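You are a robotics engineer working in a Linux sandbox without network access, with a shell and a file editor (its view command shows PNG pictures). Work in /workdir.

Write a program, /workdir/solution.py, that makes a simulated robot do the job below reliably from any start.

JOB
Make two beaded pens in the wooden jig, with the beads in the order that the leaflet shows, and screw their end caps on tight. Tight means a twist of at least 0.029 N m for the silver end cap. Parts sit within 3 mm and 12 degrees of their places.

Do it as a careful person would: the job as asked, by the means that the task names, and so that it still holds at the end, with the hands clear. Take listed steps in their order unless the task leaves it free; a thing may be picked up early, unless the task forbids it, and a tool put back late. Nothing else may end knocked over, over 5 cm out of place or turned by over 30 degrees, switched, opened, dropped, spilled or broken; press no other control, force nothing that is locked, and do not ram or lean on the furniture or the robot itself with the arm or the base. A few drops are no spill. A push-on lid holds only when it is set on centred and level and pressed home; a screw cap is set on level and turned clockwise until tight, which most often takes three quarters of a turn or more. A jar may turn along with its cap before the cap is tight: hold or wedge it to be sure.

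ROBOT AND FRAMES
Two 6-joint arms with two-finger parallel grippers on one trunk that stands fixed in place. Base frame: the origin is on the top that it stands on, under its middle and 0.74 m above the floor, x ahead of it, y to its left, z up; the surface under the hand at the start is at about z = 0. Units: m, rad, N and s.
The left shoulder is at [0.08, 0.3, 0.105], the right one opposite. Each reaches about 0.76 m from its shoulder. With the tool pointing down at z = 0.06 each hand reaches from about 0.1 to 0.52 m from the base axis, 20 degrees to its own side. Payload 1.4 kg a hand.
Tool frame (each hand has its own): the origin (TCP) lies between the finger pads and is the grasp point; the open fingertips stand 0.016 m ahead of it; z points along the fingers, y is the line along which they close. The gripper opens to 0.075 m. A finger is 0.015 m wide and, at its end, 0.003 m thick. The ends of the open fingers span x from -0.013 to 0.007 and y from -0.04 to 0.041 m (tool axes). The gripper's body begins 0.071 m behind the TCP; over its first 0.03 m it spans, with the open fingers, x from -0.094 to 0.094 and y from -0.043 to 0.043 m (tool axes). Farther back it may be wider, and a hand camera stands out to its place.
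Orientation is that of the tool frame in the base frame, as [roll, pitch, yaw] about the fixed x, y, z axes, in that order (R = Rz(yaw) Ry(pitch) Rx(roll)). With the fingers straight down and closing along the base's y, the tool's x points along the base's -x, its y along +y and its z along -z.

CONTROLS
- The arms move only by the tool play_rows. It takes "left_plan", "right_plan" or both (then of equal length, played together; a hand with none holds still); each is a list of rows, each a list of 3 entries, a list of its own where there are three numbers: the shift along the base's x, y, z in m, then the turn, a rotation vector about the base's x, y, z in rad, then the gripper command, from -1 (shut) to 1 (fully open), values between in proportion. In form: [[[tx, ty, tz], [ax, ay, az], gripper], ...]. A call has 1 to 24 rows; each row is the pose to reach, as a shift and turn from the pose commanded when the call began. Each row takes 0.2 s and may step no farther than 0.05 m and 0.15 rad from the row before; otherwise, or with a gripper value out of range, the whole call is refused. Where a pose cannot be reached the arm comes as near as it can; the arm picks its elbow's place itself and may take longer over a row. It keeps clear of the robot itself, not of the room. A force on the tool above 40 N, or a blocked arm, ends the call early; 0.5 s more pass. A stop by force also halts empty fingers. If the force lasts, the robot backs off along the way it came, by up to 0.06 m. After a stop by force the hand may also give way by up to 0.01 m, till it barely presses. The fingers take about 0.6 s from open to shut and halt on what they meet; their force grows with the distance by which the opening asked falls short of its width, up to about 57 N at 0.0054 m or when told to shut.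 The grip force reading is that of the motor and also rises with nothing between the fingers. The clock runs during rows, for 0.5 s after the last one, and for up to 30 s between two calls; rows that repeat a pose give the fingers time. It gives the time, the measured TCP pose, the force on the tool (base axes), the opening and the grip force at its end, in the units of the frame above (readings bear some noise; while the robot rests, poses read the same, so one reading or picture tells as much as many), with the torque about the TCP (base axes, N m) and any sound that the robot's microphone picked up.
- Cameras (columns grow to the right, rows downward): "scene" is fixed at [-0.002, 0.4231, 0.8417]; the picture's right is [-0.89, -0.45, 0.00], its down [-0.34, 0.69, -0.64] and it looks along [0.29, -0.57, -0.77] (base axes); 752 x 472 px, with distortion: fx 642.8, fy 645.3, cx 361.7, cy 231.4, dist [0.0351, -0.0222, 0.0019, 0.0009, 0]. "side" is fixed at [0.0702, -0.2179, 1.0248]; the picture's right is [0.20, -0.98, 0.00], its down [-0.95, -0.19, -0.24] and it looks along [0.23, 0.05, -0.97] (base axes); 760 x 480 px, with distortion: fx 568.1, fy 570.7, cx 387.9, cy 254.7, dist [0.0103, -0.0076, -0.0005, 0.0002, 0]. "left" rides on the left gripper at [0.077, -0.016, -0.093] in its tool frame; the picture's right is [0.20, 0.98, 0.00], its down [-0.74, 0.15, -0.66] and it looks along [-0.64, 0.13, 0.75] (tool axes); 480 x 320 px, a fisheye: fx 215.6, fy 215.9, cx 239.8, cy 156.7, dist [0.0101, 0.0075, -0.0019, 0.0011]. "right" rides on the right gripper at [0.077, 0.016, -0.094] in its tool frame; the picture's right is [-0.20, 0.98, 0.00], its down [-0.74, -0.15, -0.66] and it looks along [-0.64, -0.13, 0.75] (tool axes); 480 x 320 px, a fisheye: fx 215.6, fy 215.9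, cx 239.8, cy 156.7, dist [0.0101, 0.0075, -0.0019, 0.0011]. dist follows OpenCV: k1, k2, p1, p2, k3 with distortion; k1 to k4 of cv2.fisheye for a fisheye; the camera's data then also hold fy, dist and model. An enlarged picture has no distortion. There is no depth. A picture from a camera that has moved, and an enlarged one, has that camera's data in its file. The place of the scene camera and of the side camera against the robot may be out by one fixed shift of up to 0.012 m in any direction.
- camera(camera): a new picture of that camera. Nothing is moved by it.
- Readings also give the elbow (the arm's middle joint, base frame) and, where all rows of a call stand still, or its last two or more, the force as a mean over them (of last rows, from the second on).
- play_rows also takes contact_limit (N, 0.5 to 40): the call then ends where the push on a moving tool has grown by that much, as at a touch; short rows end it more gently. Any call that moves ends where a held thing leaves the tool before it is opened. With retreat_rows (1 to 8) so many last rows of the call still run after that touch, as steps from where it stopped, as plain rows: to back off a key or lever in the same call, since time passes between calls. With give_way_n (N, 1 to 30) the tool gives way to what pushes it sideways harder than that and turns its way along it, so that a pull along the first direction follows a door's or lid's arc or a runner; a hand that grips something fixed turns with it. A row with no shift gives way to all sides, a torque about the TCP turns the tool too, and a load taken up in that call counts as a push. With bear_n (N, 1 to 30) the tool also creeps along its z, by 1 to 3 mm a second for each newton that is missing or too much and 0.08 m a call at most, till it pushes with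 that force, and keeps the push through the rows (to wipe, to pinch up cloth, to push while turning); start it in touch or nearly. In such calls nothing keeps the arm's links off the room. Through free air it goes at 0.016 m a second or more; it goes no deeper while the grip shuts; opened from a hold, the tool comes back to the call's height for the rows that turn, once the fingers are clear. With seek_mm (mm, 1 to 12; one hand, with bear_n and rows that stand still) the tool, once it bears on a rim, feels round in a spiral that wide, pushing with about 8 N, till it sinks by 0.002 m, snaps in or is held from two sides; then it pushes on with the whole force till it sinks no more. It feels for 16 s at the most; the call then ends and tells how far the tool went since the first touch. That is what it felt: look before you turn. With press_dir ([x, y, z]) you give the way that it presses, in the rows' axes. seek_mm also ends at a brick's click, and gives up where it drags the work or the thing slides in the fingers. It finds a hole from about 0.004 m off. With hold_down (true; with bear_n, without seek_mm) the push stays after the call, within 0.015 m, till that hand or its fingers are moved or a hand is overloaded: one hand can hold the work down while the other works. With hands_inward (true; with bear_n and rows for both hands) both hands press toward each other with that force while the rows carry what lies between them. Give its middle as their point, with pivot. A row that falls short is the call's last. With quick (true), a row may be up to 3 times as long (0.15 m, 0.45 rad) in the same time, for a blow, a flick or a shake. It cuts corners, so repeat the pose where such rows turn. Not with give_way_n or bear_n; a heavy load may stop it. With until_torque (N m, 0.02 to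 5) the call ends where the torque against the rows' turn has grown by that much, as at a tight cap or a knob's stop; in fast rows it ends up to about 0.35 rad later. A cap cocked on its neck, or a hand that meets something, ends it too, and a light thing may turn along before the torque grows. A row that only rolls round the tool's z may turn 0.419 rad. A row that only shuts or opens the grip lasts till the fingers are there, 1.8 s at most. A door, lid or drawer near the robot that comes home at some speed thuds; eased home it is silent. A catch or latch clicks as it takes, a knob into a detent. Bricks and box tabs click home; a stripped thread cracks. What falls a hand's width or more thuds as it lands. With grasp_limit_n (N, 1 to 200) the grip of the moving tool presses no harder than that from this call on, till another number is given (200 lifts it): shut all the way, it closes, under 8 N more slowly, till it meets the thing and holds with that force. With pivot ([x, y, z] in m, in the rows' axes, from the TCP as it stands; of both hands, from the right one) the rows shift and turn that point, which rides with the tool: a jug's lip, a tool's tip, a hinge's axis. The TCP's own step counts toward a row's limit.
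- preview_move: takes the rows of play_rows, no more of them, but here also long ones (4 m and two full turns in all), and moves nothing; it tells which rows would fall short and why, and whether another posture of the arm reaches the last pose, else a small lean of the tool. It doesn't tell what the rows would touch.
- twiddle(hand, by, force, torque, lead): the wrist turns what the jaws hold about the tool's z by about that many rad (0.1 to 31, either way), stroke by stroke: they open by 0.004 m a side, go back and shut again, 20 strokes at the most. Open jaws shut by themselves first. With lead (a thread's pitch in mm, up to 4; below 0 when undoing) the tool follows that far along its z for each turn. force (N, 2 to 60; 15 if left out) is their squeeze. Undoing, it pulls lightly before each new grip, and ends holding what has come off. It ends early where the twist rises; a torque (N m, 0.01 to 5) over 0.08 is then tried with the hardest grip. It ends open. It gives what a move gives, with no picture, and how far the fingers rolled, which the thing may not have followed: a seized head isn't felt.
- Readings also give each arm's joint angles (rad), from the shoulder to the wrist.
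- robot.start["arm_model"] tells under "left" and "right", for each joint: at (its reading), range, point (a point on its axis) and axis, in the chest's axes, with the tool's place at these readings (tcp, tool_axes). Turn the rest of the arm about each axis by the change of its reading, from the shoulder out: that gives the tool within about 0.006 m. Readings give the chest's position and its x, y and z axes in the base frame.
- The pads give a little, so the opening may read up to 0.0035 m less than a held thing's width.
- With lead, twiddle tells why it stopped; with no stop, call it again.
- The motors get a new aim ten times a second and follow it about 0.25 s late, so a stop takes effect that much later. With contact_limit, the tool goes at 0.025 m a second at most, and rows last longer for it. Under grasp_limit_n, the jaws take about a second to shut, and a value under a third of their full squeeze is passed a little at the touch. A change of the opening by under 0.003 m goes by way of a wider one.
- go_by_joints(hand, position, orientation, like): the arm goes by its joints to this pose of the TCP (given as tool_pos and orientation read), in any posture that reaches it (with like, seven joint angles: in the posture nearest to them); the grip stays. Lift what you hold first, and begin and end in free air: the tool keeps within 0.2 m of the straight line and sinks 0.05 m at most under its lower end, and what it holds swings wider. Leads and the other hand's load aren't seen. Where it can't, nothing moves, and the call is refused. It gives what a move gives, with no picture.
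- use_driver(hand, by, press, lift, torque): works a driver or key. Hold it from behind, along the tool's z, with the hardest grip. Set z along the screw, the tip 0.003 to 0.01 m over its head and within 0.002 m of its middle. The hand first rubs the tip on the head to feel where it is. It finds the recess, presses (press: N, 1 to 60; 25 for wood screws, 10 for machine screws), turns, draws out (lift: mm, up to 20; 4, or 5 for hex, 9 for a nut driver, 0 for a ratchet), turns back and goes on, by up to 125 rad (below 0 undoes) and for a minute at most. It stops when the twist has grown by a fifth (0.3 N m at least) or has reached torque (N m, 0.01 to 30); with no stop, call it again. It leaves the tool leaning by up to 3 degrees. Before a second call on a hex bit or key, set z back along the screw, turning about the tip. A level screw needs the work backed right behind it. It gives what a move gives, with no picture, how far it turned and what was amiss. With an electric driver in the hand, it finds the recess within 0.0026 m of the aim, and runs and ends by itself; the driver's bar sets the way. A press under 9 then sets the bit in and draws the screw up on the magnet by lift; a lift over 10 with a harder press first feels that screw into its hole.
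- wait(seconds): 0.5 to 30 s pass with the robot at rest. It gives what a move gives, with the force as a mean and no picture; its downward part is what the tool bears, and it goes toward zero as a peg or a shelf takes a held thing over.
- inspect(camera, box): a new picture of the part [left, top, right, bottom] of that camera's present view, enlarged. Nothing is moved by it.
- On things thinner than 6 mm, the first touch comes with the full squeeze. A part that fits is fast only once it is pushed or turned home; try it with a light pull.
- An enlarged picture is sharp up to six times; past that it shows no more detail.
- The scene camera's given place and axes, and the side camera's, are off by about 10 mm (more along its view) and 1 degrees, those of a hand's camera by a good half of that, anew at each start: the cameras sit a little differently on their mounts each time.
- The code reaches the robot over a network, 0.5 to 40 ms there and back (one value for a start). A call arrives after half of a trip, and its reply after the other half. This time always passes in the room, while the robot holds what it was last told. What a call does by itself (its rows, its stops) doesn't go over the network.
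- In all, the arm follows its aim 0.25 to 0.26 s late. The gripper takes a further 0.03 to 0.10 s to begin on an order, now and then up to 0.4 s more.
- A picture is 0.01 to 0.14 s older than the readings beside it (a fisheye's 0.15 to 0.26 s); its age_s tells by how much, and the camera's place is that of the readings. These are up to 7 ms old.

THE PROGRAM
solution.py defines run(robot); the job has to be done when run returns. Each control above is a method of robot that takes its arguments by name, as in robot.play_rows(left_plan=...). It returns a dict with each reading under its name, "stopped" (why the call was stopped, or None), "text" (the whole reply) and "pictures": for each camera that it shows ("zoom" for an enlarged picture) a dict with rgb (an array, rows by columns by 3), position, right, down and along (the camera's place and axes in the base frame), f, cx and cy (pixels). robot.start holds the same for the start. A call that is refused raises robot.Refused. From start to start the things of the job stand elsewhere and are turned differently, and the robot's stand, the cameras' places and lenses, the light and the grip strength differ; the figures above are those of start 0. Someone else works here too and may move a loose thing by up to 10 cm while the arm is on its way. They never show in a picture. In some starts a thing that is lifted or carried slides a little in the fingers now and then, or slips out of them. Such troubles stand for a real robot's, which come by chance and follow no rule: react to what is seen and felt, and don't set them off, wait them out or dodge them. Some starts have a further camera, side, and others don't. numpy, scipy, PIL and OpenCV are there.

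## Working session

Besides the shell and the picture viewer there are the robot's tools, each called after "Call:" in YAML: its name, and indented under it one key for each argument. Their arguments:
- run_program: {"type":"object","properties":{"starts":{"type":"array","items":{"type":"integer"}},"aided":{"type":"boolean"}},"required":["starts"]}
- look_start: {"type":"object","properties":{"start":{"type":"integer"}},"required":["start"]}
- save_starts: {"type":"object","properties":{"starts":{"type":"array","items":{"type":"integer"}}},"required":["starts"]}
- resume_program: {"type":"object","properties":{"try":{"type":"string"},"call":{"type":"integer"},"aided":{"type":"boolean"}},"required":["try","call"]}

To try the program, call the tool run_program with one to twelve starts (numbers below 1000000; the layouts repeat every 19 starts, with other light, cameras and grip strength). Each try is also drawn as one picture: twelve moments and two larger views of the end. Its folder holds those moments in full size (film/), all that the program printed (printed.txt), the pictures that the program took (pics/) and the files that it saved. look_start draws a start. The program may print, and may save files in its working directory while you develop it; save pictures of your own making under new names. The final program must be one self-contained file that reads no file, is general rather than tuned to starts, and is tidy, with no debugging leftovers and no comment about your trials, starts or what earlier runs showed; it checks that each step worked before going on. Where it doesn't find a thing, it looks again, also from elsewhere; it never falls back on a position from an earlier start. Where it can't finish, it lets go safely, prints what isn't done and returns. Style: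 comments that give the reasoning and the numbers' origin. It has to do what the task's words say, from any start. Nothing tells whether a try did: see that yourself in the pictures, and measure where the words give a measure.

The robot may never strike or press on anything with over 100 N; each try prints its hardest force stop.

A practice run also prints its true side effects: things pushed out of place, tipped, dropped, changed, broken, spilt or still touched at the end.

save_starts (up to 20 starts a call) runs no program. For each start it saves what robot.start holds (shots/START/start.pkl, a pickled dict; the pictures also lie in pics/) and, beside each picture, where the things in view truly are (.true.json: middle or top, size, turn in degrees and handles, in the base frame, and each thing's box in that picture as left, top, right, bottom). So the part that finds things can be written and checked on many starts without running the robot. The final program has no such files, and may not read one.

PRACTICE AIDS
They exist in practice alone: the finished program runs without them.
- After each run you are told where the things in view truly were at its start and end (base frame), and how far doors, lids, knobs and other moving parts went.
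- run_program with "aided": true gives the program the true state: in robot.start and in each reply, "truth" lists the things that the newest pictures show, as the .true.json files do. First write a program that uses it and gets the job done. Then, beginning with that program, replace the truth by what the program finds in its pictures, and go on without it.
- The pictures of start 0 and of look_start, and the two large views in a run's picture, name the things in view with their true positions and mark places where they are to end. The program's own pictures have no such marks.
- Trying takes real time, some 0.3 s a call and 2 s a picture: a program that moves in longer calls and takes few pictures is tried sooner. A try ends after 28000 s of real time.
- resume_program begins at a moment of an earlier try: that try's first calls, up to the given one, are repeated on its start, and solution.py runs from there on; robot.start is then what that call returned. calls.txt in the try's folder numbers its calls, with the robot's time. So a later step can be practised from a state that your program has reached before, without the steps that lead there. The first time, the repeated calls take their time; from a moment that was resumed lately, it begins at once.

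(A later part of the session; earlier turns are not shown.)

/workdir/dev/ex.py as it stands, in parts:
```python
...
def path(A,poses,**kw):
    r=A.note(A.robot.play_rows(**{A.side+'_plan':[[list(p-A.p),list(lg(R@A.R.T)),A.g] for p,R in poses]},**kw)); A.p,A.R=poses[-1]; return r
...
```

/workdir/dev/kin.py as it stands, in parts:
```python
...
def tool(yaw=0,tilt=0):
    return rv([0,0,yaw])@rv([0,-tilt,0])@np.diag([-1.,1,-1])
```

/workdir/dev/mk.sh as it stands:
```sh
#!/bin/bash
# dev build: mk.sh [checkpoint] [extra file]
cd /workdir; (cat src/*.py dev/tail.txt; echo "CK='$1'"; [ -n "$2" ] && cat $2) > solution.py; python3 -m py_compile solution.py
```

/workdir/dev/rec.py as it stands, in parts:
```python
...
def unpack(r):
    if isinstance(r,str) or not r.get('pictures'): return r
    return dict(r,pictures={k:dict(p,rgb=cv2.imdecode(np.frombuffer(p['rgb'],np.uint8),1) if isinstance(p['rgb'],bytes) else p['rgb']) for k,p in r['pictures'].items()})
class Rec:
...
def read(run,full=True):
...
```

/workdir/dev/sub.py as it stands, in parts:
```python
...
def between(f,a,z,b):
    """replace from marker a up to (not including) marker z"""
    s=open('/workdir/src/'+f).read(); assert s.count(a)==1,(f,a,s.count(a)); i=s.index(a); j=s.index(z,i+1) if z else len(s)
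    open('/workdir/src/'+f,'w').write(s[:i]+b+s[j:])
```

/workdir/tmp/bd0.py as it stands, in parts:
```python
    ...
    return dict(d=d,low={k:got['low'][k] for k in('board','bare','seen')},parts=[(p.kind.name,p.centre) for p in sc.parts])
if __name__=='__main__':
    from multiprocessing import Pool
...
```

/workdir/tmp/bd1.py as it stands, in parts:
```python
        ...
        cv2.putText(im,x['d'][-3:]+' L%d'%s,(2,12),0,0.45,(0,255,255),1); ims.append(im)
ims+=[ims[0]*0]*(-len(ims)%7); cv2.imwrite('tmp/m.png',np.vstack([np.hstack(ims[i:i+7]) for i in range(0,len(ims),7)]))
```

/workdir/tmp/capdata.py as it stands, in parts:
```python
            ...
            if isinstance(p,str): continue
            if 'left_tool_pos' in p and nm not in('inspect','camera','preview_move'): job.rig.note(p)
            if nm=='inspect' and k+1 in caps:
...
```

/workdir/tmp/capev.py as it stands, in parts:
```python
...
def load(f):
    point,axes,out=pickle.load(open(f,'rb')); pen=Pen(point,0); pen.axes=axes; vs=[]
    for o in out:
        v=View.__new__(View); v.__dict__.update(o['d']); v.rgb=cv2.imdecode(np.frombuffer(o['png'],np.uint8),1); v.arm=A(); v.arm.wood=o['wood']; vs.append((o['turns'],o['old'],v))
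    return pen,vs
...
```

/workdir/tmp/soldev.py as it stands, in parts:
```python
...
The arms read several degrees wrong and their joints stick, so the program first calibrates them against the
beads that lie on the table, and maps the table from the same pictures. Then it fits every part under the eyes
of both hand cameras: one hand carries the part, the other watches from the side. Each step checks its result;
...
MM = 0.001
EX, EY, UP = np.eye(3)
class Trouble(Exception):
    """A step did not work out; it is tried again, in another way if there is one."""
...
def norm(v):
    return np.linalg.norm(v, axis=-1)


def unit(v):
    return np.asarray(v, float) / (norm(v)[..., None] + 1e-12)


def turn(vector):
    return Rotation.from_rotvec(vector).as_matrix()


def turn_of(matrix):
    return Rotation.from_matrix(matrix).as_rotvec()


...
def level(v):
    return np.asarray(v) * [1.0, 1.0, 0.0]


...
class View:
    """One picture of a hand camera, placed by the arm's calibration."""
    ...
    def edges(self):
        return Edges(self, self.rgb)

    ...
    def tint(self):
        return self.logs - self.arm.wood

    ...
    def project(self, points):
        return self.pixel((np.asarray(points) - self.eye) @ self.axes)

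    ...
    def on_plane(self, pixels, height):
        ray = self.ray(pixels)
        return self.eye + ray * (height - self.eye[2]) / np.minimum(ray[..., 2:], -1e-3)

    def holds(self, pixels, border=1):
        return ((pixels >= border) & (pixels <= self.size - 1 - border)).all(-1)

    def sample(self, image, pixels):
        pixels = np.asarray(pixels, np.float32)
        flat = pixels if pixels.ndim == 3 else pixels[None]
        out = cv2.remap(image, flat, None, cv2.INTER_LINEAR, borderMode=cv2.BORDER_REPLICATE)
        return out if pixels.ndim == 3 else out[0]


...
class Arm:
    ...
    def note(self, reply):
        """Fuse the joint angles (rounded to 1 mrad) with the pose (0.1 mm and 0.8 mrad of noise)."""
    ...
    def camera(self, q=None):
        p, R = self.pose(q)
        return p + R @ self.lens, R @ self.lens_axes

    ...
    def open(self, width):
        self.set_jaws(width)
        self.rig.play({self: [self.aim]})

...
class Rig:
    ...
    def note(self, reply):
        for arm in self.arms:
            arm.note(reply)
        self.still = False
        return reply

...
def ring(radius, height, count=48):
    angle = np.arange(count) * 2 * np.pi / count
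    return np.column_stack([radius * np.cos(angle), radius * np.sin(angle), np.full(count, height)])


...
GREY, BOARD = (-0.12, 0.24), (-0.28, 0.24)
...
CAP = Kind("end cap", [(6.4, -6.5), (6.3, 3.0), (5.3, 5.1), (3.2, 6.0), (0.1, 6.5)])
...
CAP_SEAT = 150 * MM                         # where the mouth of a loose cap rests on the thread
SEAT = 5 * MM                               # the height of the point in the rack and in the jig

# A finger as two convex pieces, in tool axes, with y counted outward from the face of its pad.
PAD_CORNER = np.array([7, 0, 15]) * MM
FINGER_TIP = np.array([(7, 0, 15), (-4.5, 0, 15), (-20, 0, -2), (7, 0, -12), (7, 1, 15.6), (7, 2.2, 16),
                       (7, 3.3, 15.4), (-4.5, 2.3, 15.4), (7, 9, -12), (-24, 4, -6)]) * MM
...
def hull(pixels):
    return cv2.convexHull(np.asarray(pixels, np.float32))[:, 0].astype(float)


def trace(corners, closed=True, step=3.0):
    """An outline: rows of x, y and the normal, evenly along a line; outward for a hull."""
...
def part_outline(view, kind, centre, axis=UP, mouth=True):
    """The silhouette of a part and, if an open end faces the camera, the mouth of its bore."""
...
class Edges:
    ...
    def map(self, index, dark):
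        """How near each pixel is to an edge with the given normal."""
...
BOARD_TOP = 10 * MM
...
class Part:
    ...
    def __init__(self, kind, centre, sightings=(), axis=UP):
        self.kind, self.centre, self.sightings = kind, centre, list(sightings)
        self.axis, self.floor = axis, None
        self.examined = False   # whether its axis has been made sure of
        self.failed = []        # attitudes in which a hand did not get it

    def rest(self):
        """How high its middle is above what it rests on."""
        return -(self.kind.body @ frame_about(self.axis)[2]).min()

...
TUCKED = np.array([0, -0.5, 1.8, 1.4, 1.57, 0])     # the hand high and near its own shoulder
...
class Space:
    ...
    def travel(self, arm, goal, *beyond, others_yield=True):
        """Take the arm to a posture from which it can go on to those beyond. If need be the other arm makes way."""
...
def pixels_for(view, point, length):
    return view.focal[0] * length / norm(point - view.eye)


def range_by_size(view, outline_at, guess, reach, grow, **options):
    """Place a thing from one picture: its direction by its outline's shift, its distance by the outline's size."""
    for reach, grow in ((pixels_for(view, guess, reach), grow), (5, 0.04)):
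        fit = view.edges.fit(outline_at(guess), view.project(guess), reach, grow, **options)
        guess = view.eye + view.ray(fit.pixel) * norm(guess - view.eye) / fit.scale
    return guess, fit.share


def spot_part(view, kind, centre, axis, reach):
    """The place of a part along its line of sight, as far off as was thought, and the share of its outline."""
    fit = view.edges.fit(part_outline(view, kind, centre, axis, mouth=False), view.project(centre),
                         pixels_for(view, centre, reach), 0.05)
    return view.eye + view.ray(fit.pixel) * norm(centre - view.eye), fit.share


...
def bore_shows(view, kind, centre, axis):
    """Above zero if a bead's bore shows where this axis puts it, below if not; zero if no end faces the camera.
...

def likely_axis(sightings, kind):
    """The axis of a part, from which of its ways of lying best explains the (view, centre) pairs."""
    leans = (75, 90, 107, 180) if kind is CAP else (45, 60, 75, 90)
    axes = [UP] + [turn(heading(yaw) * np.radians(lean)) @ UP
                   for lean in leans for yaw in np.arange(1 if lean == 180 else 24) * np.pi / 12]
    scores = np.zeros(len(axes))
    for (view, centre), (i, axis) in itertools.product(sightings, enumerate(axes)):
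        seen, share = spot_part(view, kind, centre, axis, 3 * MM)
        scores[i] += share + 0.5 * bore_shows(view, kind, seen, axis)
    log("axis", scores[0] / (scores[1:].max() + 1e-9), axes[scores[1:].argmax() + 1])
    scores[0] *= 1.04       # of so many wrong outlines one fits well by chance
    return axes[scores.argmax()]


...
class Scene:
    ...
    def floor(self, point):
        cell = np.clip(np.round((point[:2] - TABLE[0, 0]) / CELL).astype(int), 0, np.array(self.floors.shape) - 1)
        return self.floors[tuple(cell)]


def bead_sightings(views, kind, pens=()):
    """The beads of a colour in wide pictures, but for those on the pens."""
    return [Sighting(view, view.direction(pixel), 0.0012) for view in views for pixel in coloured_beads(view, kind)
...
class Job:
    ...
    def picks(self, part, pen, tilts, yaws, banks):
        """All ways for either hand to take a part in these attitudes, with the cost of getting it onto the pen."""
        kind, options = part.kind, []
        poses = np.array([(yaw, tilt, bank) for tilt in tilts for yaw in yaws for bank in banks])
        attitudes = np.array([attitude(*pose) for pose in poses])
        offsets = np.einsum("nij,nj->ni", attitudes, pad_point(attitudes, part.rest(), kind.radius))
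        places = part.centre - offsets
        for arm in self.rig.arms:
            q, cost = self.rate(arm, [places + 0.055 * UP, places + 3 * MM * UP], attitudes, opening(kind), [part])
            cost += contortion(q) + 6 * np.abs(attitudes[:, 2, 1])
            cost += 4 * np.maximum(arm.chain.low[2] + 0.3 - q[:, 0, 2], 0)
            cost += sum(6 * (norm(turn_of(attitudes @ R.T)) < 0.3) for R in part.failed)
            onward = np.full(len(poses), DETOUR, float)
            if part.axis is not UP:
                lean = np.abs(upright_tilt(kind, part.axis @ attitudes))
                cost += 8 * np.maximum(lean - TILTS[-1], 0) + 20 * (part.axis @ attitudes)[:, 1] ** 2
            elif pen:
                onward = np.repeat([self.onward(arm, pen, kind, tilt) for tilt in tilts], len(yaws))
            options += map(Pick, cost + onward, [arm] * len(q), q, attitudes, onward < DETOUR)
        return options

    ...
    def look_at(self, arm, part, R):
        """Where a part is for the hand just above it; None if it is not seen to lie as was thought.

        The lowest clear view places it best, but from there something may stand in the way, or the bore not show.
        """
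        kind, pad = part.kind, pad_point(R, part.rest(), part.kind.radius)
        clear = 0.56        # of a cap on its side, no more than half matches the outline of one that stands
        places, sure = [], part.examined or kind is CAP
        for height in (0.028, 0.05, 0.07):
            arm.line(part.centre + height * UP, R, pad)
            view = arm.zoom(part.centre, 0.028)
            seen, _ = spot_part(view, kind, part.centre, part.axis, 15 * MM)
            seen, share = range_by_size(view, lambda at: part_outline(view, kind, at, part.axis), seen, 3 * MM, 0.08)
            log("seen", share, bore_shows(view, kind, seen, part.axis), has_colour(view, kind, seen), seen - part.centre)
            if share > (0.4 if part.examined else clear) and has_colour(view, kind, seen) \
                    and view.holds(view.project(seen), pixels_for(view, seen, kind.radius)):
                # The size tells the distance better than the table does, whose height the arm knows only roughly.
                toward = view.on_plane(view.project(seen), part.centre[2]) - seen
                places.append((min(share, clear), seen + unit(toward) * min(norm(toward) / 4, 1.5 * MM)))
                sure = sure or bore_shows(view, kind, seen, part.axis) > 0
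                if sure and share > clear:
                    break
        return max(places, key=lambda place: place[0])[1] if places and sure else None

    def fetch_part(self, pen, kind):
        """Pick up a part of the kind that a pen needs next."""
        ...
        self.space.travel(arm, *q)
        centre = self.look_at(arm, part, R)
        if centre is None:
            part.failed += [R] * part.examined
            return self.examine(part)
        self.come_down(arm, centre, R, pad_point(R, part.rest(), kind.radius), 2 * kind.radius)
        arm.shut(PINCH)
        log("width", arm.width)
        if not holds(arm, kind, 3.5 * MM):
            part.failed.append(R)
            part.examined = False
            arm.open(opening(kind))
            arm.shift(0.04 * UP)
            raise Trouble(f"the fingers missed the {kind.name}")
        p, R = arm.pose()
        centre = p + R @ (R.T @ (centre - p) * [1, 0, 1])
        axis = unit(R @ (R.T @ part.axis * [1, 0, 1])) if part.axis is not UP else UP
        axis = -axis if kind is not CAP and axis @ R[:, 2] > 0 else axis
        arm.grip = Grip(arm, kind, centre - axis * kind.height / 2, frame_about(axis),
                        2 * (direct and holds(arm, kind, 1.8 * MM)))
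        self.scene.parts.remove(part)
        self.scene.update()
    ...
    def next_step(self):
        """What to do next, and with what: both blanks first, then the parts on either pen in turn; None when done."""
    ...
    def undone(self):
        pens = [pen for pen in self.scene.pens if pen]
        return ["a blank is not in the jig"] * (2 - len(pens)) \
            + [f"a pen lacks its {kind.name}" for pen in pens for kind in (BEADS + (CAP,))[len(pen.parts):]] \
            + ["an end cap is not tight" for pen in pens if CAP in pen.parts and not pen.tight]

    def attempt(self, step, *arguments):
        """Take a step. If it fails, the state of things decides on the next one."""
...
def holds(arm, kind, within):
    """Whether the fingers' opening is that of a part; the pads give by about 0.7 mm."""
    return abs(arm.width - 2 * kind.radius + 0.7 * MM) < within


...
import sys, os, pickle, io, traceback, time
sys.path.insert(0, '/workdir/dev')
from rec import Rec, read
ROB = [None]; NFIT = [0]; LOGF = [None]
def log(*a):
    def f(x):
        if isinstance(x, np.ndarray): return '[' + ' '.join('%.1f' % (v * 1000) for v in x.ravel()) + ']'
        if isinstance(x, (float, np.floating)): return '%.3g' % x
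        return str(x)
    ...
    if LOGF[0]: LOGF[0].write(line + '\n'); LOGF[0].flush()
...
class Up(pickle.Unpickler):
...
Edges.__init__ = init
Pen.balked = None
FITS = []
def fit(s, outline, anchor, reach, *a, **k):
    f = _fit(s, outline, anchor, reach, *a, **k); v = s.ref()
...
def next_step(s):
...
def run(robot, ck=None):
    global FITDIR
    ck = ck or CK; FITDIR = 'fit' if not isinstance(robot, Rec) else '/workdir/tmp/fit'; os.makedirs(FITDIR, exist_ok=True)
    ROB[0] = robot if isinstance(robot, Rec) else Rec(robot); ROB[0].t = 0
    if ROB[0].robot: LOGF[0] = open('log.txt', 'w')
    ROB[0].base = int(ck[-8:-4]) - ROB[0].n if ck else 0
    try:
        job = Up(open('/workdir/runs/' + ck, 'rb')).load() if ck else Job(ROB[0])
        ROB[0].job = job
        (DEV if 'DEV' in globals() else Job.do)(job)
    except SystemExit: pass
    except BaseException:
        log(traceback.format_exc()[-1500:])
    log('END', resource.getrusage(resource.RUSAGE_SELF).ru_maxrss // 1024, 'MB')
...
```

```bash
cd /workdir && cp -r src tmp/src_old7 && cat dev/sub.py && python3 - <<'E'
import re
def sub(f,a,b):
    s=open(f).read(); assert s.count(a)==1,(f,a,s.count(a)); open(f,'w').write(s.replace(a,b))
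sub('src/c_shape.py','''SEAT = 5 * MM                               # the height of the point in the rack and in the jig
''','''SEAT = 5 * MM                               # the height of the point in the rack and in the jig

# One of the pins that stand on the bead boards, which are loose and light enough to be lifted by one.
PIN = np.concatenate([ring(r * MM, z * MM, 16) for r, z in ((1, 0), (1, 5), (0.7, 5.7), (0.1, 6))])
''')
sub('src/d_calib.py','''        self.failed = []        # attitudes in which a hand did not get it
''','''        self.failed = []        # attitudes in which a hand did not get it
        self.pin = None         # the way from it to a board's pin that the fingers have to keep off
''')
sub('src/g_things.py','''def likely_axis(sightings, kind):''','''def pin_beside(view, part, centre):
    """The way from a part to a pin that stands where the open fingers would come down or close; None without one."""
    found = []
    for side in (-1, 1):
        foot = centre - part.rest() * UP + side * (part.kind.radius + 7.5 * MM) * unit(level(view.tool[:, 1]))
        outline = trace(hull(view.project(foot + PIN)), step=2.0)
        fit = view.edges.fit(outline, view.project(foot), pixels_for(view, foot, 5 * MM), 0.1)
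        found.append((fit.share, level(view.on_plane(fit.pixel, foot[2]) - centre)))
        log("pin", fit.share, found[-1][1] @ view.tool[:, 1] * 1000, np.cross(found[-1][1], view.tool[:, 1])[2] * 1000)
    share, way = max(found, key=lambda pin: pin[0])
    return way if share > 0.45 else None


def likely_axis(sightings, kind):''')
sub('src/i_job.py','''            cost += sum(6 * (norm(turn_of(attitudes @ R.T)) < 0.3) for R in part.failed)
''','''            cost += sum(6 * (norm(turn_of(attitudes @ R.T)) < 0.3) for R in part.failed)
            if part.pin is not None:
                # The fingertips reach 6 mm ahead and behind, and close no farther than to the part's sides.
                ahead, aside = np.abs(part.pin @ turn(np.outer(poses[:, 0], UP))).T[:2]
                cost += 15 * (ahead < 9 * MM) * (aside > kind.radius - 2 * MM)
''')
sub('src/i_job.py','''                sure = sure or bore_shows(view, kind, seen, part.axis) > 0
''','''                sure = sure or bore_shows(view, kind, seen, part.axis) > 0
                if self.scene.on_board(part) and part.pin is None:
                    part.pin = pin_beside(view, part, seen)
                    if part.pin is not None:
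                        raise Trouble(f"a pin of the board stands beside the {kind.name}")
''')
sub('src/i_job.py','''        if not holds(arm, kind, 3.5 * MM):
            part.failed.append(R)
''','''        # On a part alone the opening reads less than its diameter; a pin that is caught with it adds up to 2 mm.
        wedged = self.scene.on_board(part) and arm.width > 2 * kind.radius + 0.2 * MM
        if wedged:
            part.pin = unit(level(R[:, 1])) * (kind.radius + 1 * MM)
        if wedged or not holds(arm, kind, 3.5 * MM):
            part.failed.append(R)
''')
sub('src/i_job.py','''            raise Trouble(f"the fingers missed the {kind.name}")''','''            raise Trouble(f"the fingers did not get the {kind.name} well")''')
sub('src/h_survey.py','''        return self.floors[tuple(cell)]
''','''        return self.floors[tuple(cell)]

    def on_board(self, part):
        return self.floor(part.centre) == BOARD_TOP
''')
sub('dev/tail.txt','Pen.balked = None\n','Pen.balked = None\nPart.pin = None\n')
E
dev/mk.sh && cp solution.py tmp/soldev.py && cp tmp/solution_clean2.py solution.py && cat > tmp/pin2.py <<'E'
import sys,glob,pickle,numpy as np,os,subprocess,warnings
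warnings.simplefilter('ignore')
sys.path[:0]=['/workdir/tmp','/workdir/dev']
import soldev as S
from soldev import *
S.QUIET=1
def one(a):
    run,at,kind=a; L=[]; S.log=lambda *x:L.append(x); got=[]
    try:
        r=Rec(None,run); S.ROB[0]=r; r.base=0; r.n=at
        job=S.Up(open(f'runs/{run}/ck{at:04d}.pkl','rb')).load()
        # replay the moves without planning, up to the first look
        part=next(p for p in job.scene.parts if p.kind.name.startswith(kind))
        for n,k,p in r.old[at:]:
            if n=='inspect':
                from rec import unpack
                arm=[x for x in job.rig.arms if x.side==k['camera']][0]; view=View(arm,unpack(p)['pictures']['zoom']); break
            if isinstance(p,dict) and 'left_tool_pos' in p: job.rig.note(p)
        seen,_=spot_part(view,part.kind,part.centre,part.axis,15*MM)
        seen,share=range_by_size(view,lambda at:part_outline(view,part.kind,at,part.axis),seen,3*MM,0.08)
        way=pin_beside(view,part,seen)
        im=(255*(view.rgb/255.)**0.7).astype(np.uint8).copy(); y=unit(level(view.tool[:,1])); x=np.cross(y,UP); pins=[l for l in L if l[0]=='pin']
        for l in pins:
            foot=seen-part.rest()*UP+y*l[2]/1000+x*l[3]/1000
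            cv2.polylines(im,[hull(view.project(foot+PIN)).astype(int)],True,(0,255,0) if l[1]>0.45 else (255,0,0),2)
            cv2.putText(im,'%.0f'%(l[1]*100),tuple(map(int,view.project(foot)+[-18,-12])),0,0.9,(255,255,0),2)
        cv2.putText(im,run[-3:],(5,30),0,0.9,(255,255,0),2)
        return cv2.resize(im[...,::-1],(240,240),interpolation=cv2.INTER_AREA)
    except Exception as e: print(a,repr(e))
if __name__=='__main__':
    from multiprocessing import Pool
    rows=[l.split() for l in subprocess.run('python3 tmp/w.py 05 06',shell=True,capture_output=True,text=True).stdout.splitlines() if l[0]=='0' and ' 8.9]' not in l and ' 7.4]' not in l]
    with Pool(3) as p: ims=[i for i in p.map(one,[(w[0],int(w[1].split('/')[0]),w[2]) for w in rows],1) if i is not None]
    ims+=[ims[0]*0]*(-len(ims)%8); cv2.imwrite('tmp/m.png',np.vstack([np.hstack(ims[i:i+8]) for i in range(0,len(ims),8)]))
E
time python3 tmp/pin2.py
```

```text
def sub(f,a,b):
    s=open('/workdir/src/'+f).read(); assert s.count(a)==1,(f,a[:60],s.count(a)); open('/workdir/src/'+f,'w').write(s.replace(a,b))
def between(f,a,z,b):
    """replace from marker a up to (not including) marker z"""
    s=open('/workdir/src/'+f).read(); assert s.count(a)==1,(f,a,s.count(a)); i=s.index(a); j=s.index(z,i+1) if z else len(s)
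    open('/workdir/src/'+f,'w').write(s[:i]+b+s[j:])
real	0m8.079s
user	0m6.653s
sys	0m3.537s
```

View /workdir/tmp/m.png

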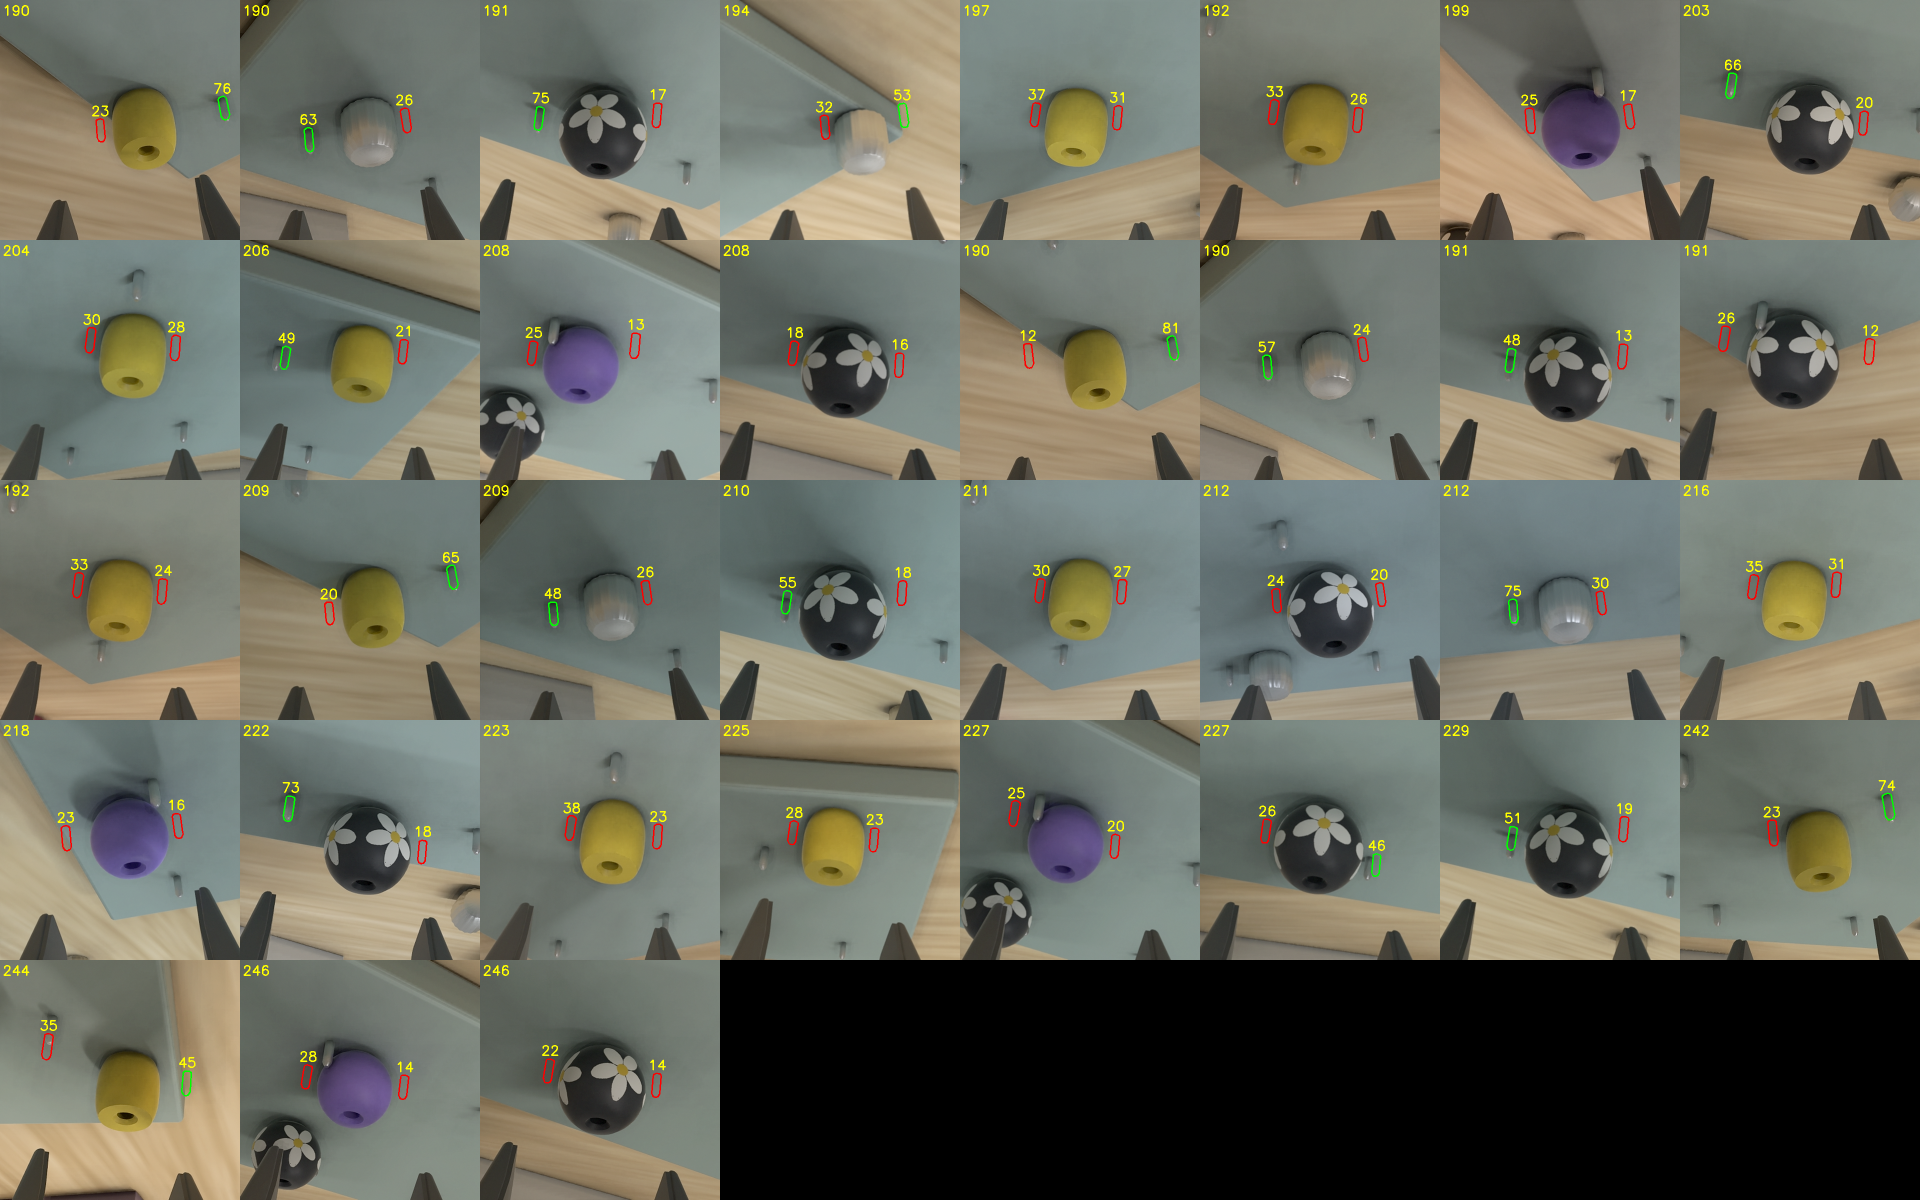

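```bash
cd /workdir && python3 - <<'E'
import sys; sys.path.insert(0,'dev')
from sub import *
between('g_things.py','def pin_beside(','def likely_axis(','''def pin_beside(view, part, centre):
    """The way from a part to a pin that stands where the open fingers would come down or close; None without one.

    The board's edge looks much like a pin, but has no green beyond it.
    """
    for outward in np.outer((-1, 1), unit(level(view.tool[:, 1]))):
        foot = centre - part.rest() * UP + outward * (part.kind.radius + 7.5 * MM)
        outline = trace(hull(view.project(foot + PIN)), step=2.0)
        fit = view.edges.fit(outline, view.project(foot), pixels_for(view, foot, 5 * MM), 0.1)
        foot = view.on_plane(fit.pixel, foot[2])
        red = view.sample(view.tint(), view.project([foot + 5 * MM * outward]))[0, 0]
        log("pin", fit.share, (foot - centre) @ unit(level(view.tool[:, 1])) * 1000, np.cross(foot - centre, view.tool[:, 1])[2] * 1000, red)
        if fit.share > 0.42 and red < BOARD[0] / 2:
            return level(foot - centre)


''')
sub('i_job.py','''                cost += 15 * (ahead < 9 * MM) * (aside > kind.radius - 2 * MM)
''','''                cost += 15 * (ahead < 9 * MM) * (np.abs(aside - kind.radius - 5 * MM) < 7 * MM)
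''')
sub('i_job.py','''                # The fingertips reach 6 mm ahead and behind, and close no farther than to the part's sides.
''','''                # A fingertip reaches 6 mm ahead and behind, and sweeps the 10 mm beside the part.
''')
E
dev/mk.sh && cp solution.py tmp/soldev.py && sed -i "s/cv2.putText(im,'%.0f'%(l\[1\]\*100)/cv2.putText(im,'%.0f %.2f'%(l[1]*100,l[4]) if l[1]>0.42 else '%.0f'%(l[1]*100)/" tmp/pin2.py && python3 tmp/pin2.py; cat > tmp/one.py <<'E'
def DEV(job):
    before = job.undone()
    for _ in range(10):
        step = job.next_step()
        job.attempt(step[0], *step[1])
        if job.undone() != before and not any(a.grip for a in job.rig.arms) and len([u for u in job.undone() if 'lacks' in u]) < len([u for u in before if 'lacks' in u]): break
    for arm in job.rig.arms: job.space.travel(arm, TUCKED)
    job.rig.robot.camera(camera='scene')
    print(open('log.txt').read()[-3500:] if 0 else ''.join(l for l in open('log.txt') if l.split()[2] not in ('rod', 'dip', 'posts')))
E
dev/mk.sh 060_start212/ck0495.pkl tmp/one.py
```

```text
(no output)
```

View /workdir/tmp/m.png

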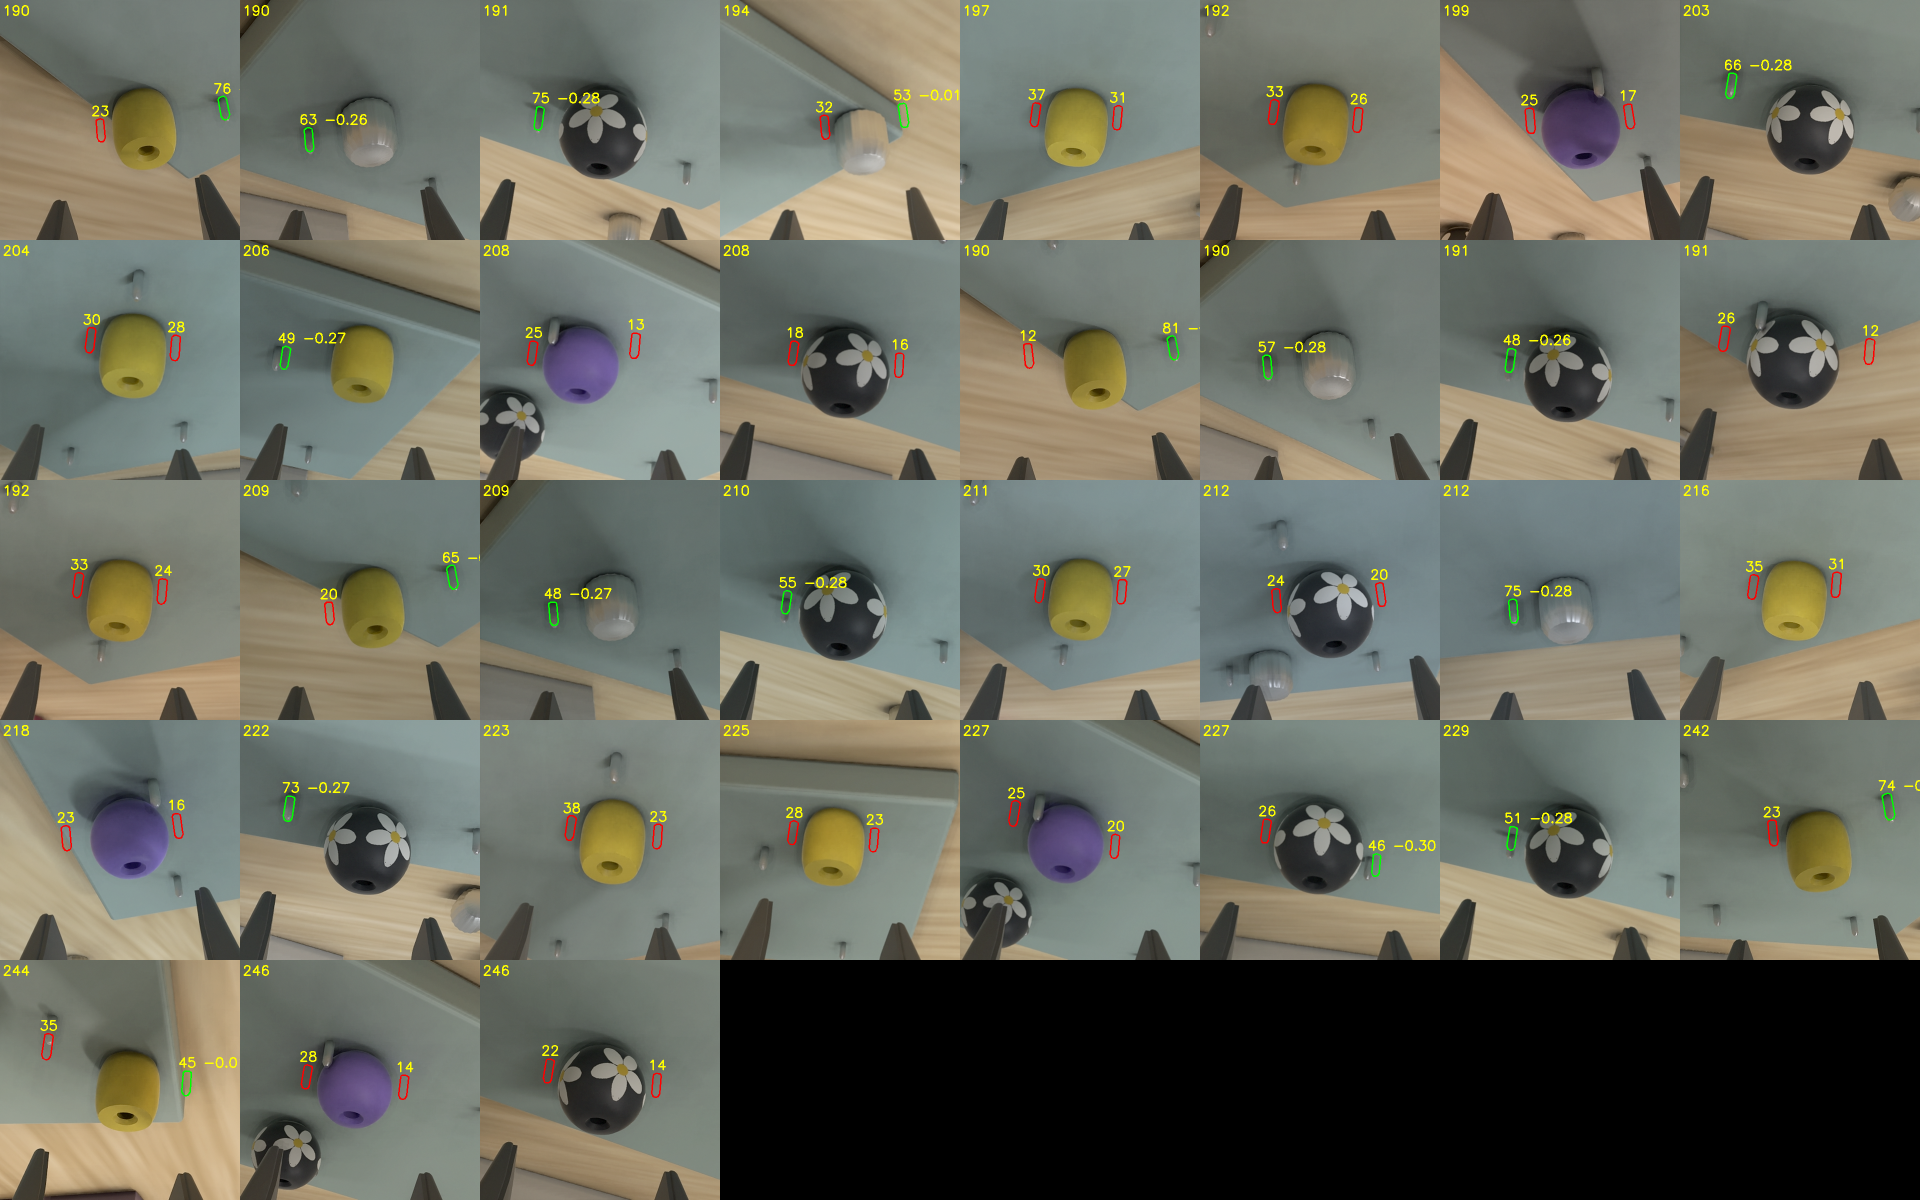

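Call:
resume_program:
  try: "060_start212"
  call: 495

```text
start 212: the program ran to its end; ended at 519 s after 46 calls; force stops 0; side effects: none; picture: runs/069_start212/film.png
truly, at the start (base frame, m): pen blank middle [0.518, 0.24, 0.082], turned -100.0 degrees; purple round bead middle [0.227, 0.063, 0.008], turned 23.0 degrees; black daisy bead middle [0.499, 0.109, 0.009], turned 173.0 degrees; yellow drum bead middle [0.232, -0.028, 0.007], turned 120.0 degrees; pink round bead middle [0.279, 0.051, 0.007], turned -20.0 degrees; pen blank middle [0.503, 0.17, 0.082], turned -100.0 degrees; purple round bead middle [0.246, -0.316, 0.008], turned -118.0 degrees; black daisy bead middle [0.35, -0.234, 0.019], turned -152.0 degrees; yellow drum bead middle [0.227, -0.202, 0.007], turned 8.0 degrees; pink round bead middle [0.517, 0.015, 0.007], turned -46.0 degrees; silver end cap middle [0.368, 0.271, 0.007], turned 124.0 degrees; silver end cap middle [0.386, -0.253, 0.017], turned -104.0 degrees; bearing cover middle [0.415, 0.35, 0.005], turned -87.0 degrees; bead board middle [0.358, -0.266, 0.008], turned -90.0 degrees; bearing cover middle [0.415, 0.41, 0.005], turned -93.0 degrees; pen blank rack middle [0.51, 0.205, 0.02], turned -100.0 degrees
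truly, at the end (base frame, m): pen blank middle [0.375, 0.0, 0.082], turned 150.0 degrees; purple round bead middle [0.376, -0.079, 0.101], turned 32.0 degrees; black daisy bead middle [0.375, -0.001, 0.117], turned 83.0 degrees; yellow drum bead middle [0.375, 0.0, 0.133], turned 112.0 degrees; pink round bead middle [0.375, -0.001, 0.147], turned -27.0 degrees; pen blank middle [0.376, -0.079, 0.082], turned 151.0 degrees; purple round bead middle [0.375, -0.001, 0.101], turned -27.0 degrees; black daisy bead middle [0.376, -0.079, 0.117], turned -124.0 degrees; yellow drum bead middle [0.376, -0.079, 0.133], turned -39.0 degrees; pink round bead middle [0.376, -0.078, 0.147], turned -57.0 degrees; silver end cap middle [0.368, 0.271, 0.007], turned 124.0 degrees; silver end cap middle [0.376, -0.078, 0.161], turned -36.0 degrees; crank handle middle [0.287, 0.371, 0.009], turned -90.0 degrees; bead board middle [0.358, -0.266, 0.008], turned -90.0 degrees; bead board middle [0.355, 0.16, 0.008], turned -90.0 degrees; bearing cover middle [0.415, 0.35, 0.005], turned -87.0 degrees
Trouble: a pin of the board stands beside the end cap
495/0s f0 STEP fetch_part end cap
497/0s f0 pick [386.0 -258.0 16.5] [0.0 0.0 1000.0] right 0.672 0.175 0.55 True
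502/479s f1 seen 0.775 0 True [-1.8 0.5 3.1]
502/479s f1 pin 0.793 -13.1 -0.0303 -0.294
502/479s f1 TROUBLE a pin of the board stands beside the end cap 
502/479s f1 STEP fetch_part end cap
504/479s f1 pick [386.0 -258.0 16.5] [0.0 0.0 1000.0] right 0.809 -0.698 0.55 True
509/486s f2 seen 0.788 0 True [-2.0 2.8 3.4]
512/489s f2 down [1.1 0.7 0.6]
513/490s f2 width 0.0118
514/492s f2 STEP thread
536/513s f9 on 0.772 [-0.0 0.1 -0.7] True
```

```bash
cd /workdir && (cat tmp/one.py; cat <<'E'
def pin_beside(*a): return None
_op = opening
N = [0]
def opening(kind): return _op(kind) + 5 * MM * (kind is CAP and ROB[0].n < 14)
E
) > tmp/one2.py && dev/mk.sh 060_start212/ck0495.pkl tmp/one2.py
```

```text
(no output)
```

Call:
resume_program:
  try: "060_start212"
  call: 495

```text
start 212: the program ran to its end; ended at 530 s after 53 calls; force stops 0; side effects: none; picture: runs/070_start212/film.png
truly, at the start (base frame, m): pen blank middle [0.518, 0.24, 0.082], turned -100.0 degrees; purple round bead middle [0.227, 0.063, 0.008], turned 23.0 degrees; black daisy bead middle [0.499, 0.109, 0.009], turned 173.0 degrees; yellow drum bead middle [0.232, -0.028, 0.007], turned 120.0 degrees; pink round bead middle [0.279, 0.051, 0.007], turned -20.0 degrees; pen blank middle [0.503, 0.17, 0.082], turned -100.0 degrees; purple round bead middle [0.246, -0.316, 0.008], turned -118.0 degrees; black daisy bead middle [0.35, -0.234, 0.019], turned -152.0 degrees; yellow drum bead middle [0.227, -0.202, 0.007], turned 8.0 degrees; pink round bead middle [0.517, 0.015, 0.007], turned -46.0 degrees; silver end cap middle [0.368, 0.271, 0.007], turned 124.0 degrees; silver end cap middle [0.386, -0.253, 0.017], turned -104.0 degrees; bearing cover middle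 [0.415, 0.35, 0.005], turned -87.0 degrees; bead board middle [0.358, -0.266, 0.008], turned -90.0 degrees; bearing cover middle [0.415, 0.41, 0.005], turned -93.0 degrees; pen blank rack middle [0.51, 0.205, 0.02], turned -100.0 degrees
truly, at the end (base frame, m): pen blank middle [0.375, 0.0, 0.082], turned 150.0 degrees; purple round bead middle [0.375, -0.079, 0.101], turned 33.0 degrees; black daisy bead middle [0.375, -0.001, 0.117], turned 83.0 degrees; yellow drum bead middle [0.375, 0.0, 0.133], turned 112.0 degrees; pink round bead middle [0.375, -0.001, 0.147], turned -27.0 degrees; pen blank middle [0.375, -0.079, 0.082], turned 152.0 degrees; purple round bead middle [0.375, -0.001, 0.101], turned -27.0 degrees; black daisy bead middle [0.375, -0.079, 0.117], turned -123.0 degrees; yellow drum bead middle [0.375, -0.079, 0.133], turned -38.0 degrees; pink round bead middle [0.374, -0.078, 0.147], turned -56.0 degrees; silver end cap middle [0.368, 0.271, 0.007], turned 124.0 degrees; silver end cap middle [0.375, -0.078, 0.161], turned -41.0 degrees; crank handle middle [0.287, 0.371, 0.009], turned -90.0 degrees; bead board middle [0.358, -0.26, 0.008], turned -88.0 degrees; bead board middle [0.355, 0.16, 0.008], turned -90.0 degrees; bearing cover middle [0.415, 0.35, 0.005], turned -87.0 degrees
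Trouble: the fingers did not get the end cap well
495/0s f0 STEP fetch_part end cap
497/0s f0 pick [386.0 -258.0 16.5] [0.0 0.0 1000.0] right 0.64 0.349 0.55 True
502/479s f1 seen 0.822 0 True [-2.1 0.5 3.6]
504/482s f1 down [1.9 0.4 0.7]
505/487s f1 width 0.0131
507/489s f1 TROUBLE the fingers did not get the end cap well 
507/489s f1 STEP fetch_part end cap
509/489s f1 pick [386.0 -258.0 16.5] [0.0 0.0 1000.0] right 0.815 -0.698 0.55 True
514/494s f2 seen 0.837 0 True [-0.5 2.4 3.3]
517/497s f2 down [2.5 0.3 0.6]
518/499s f2 width 0.0117
519/501s f2 STEP thread
543/524s f9 on 0.75 [-0.3 0.1 -0.6] True
```

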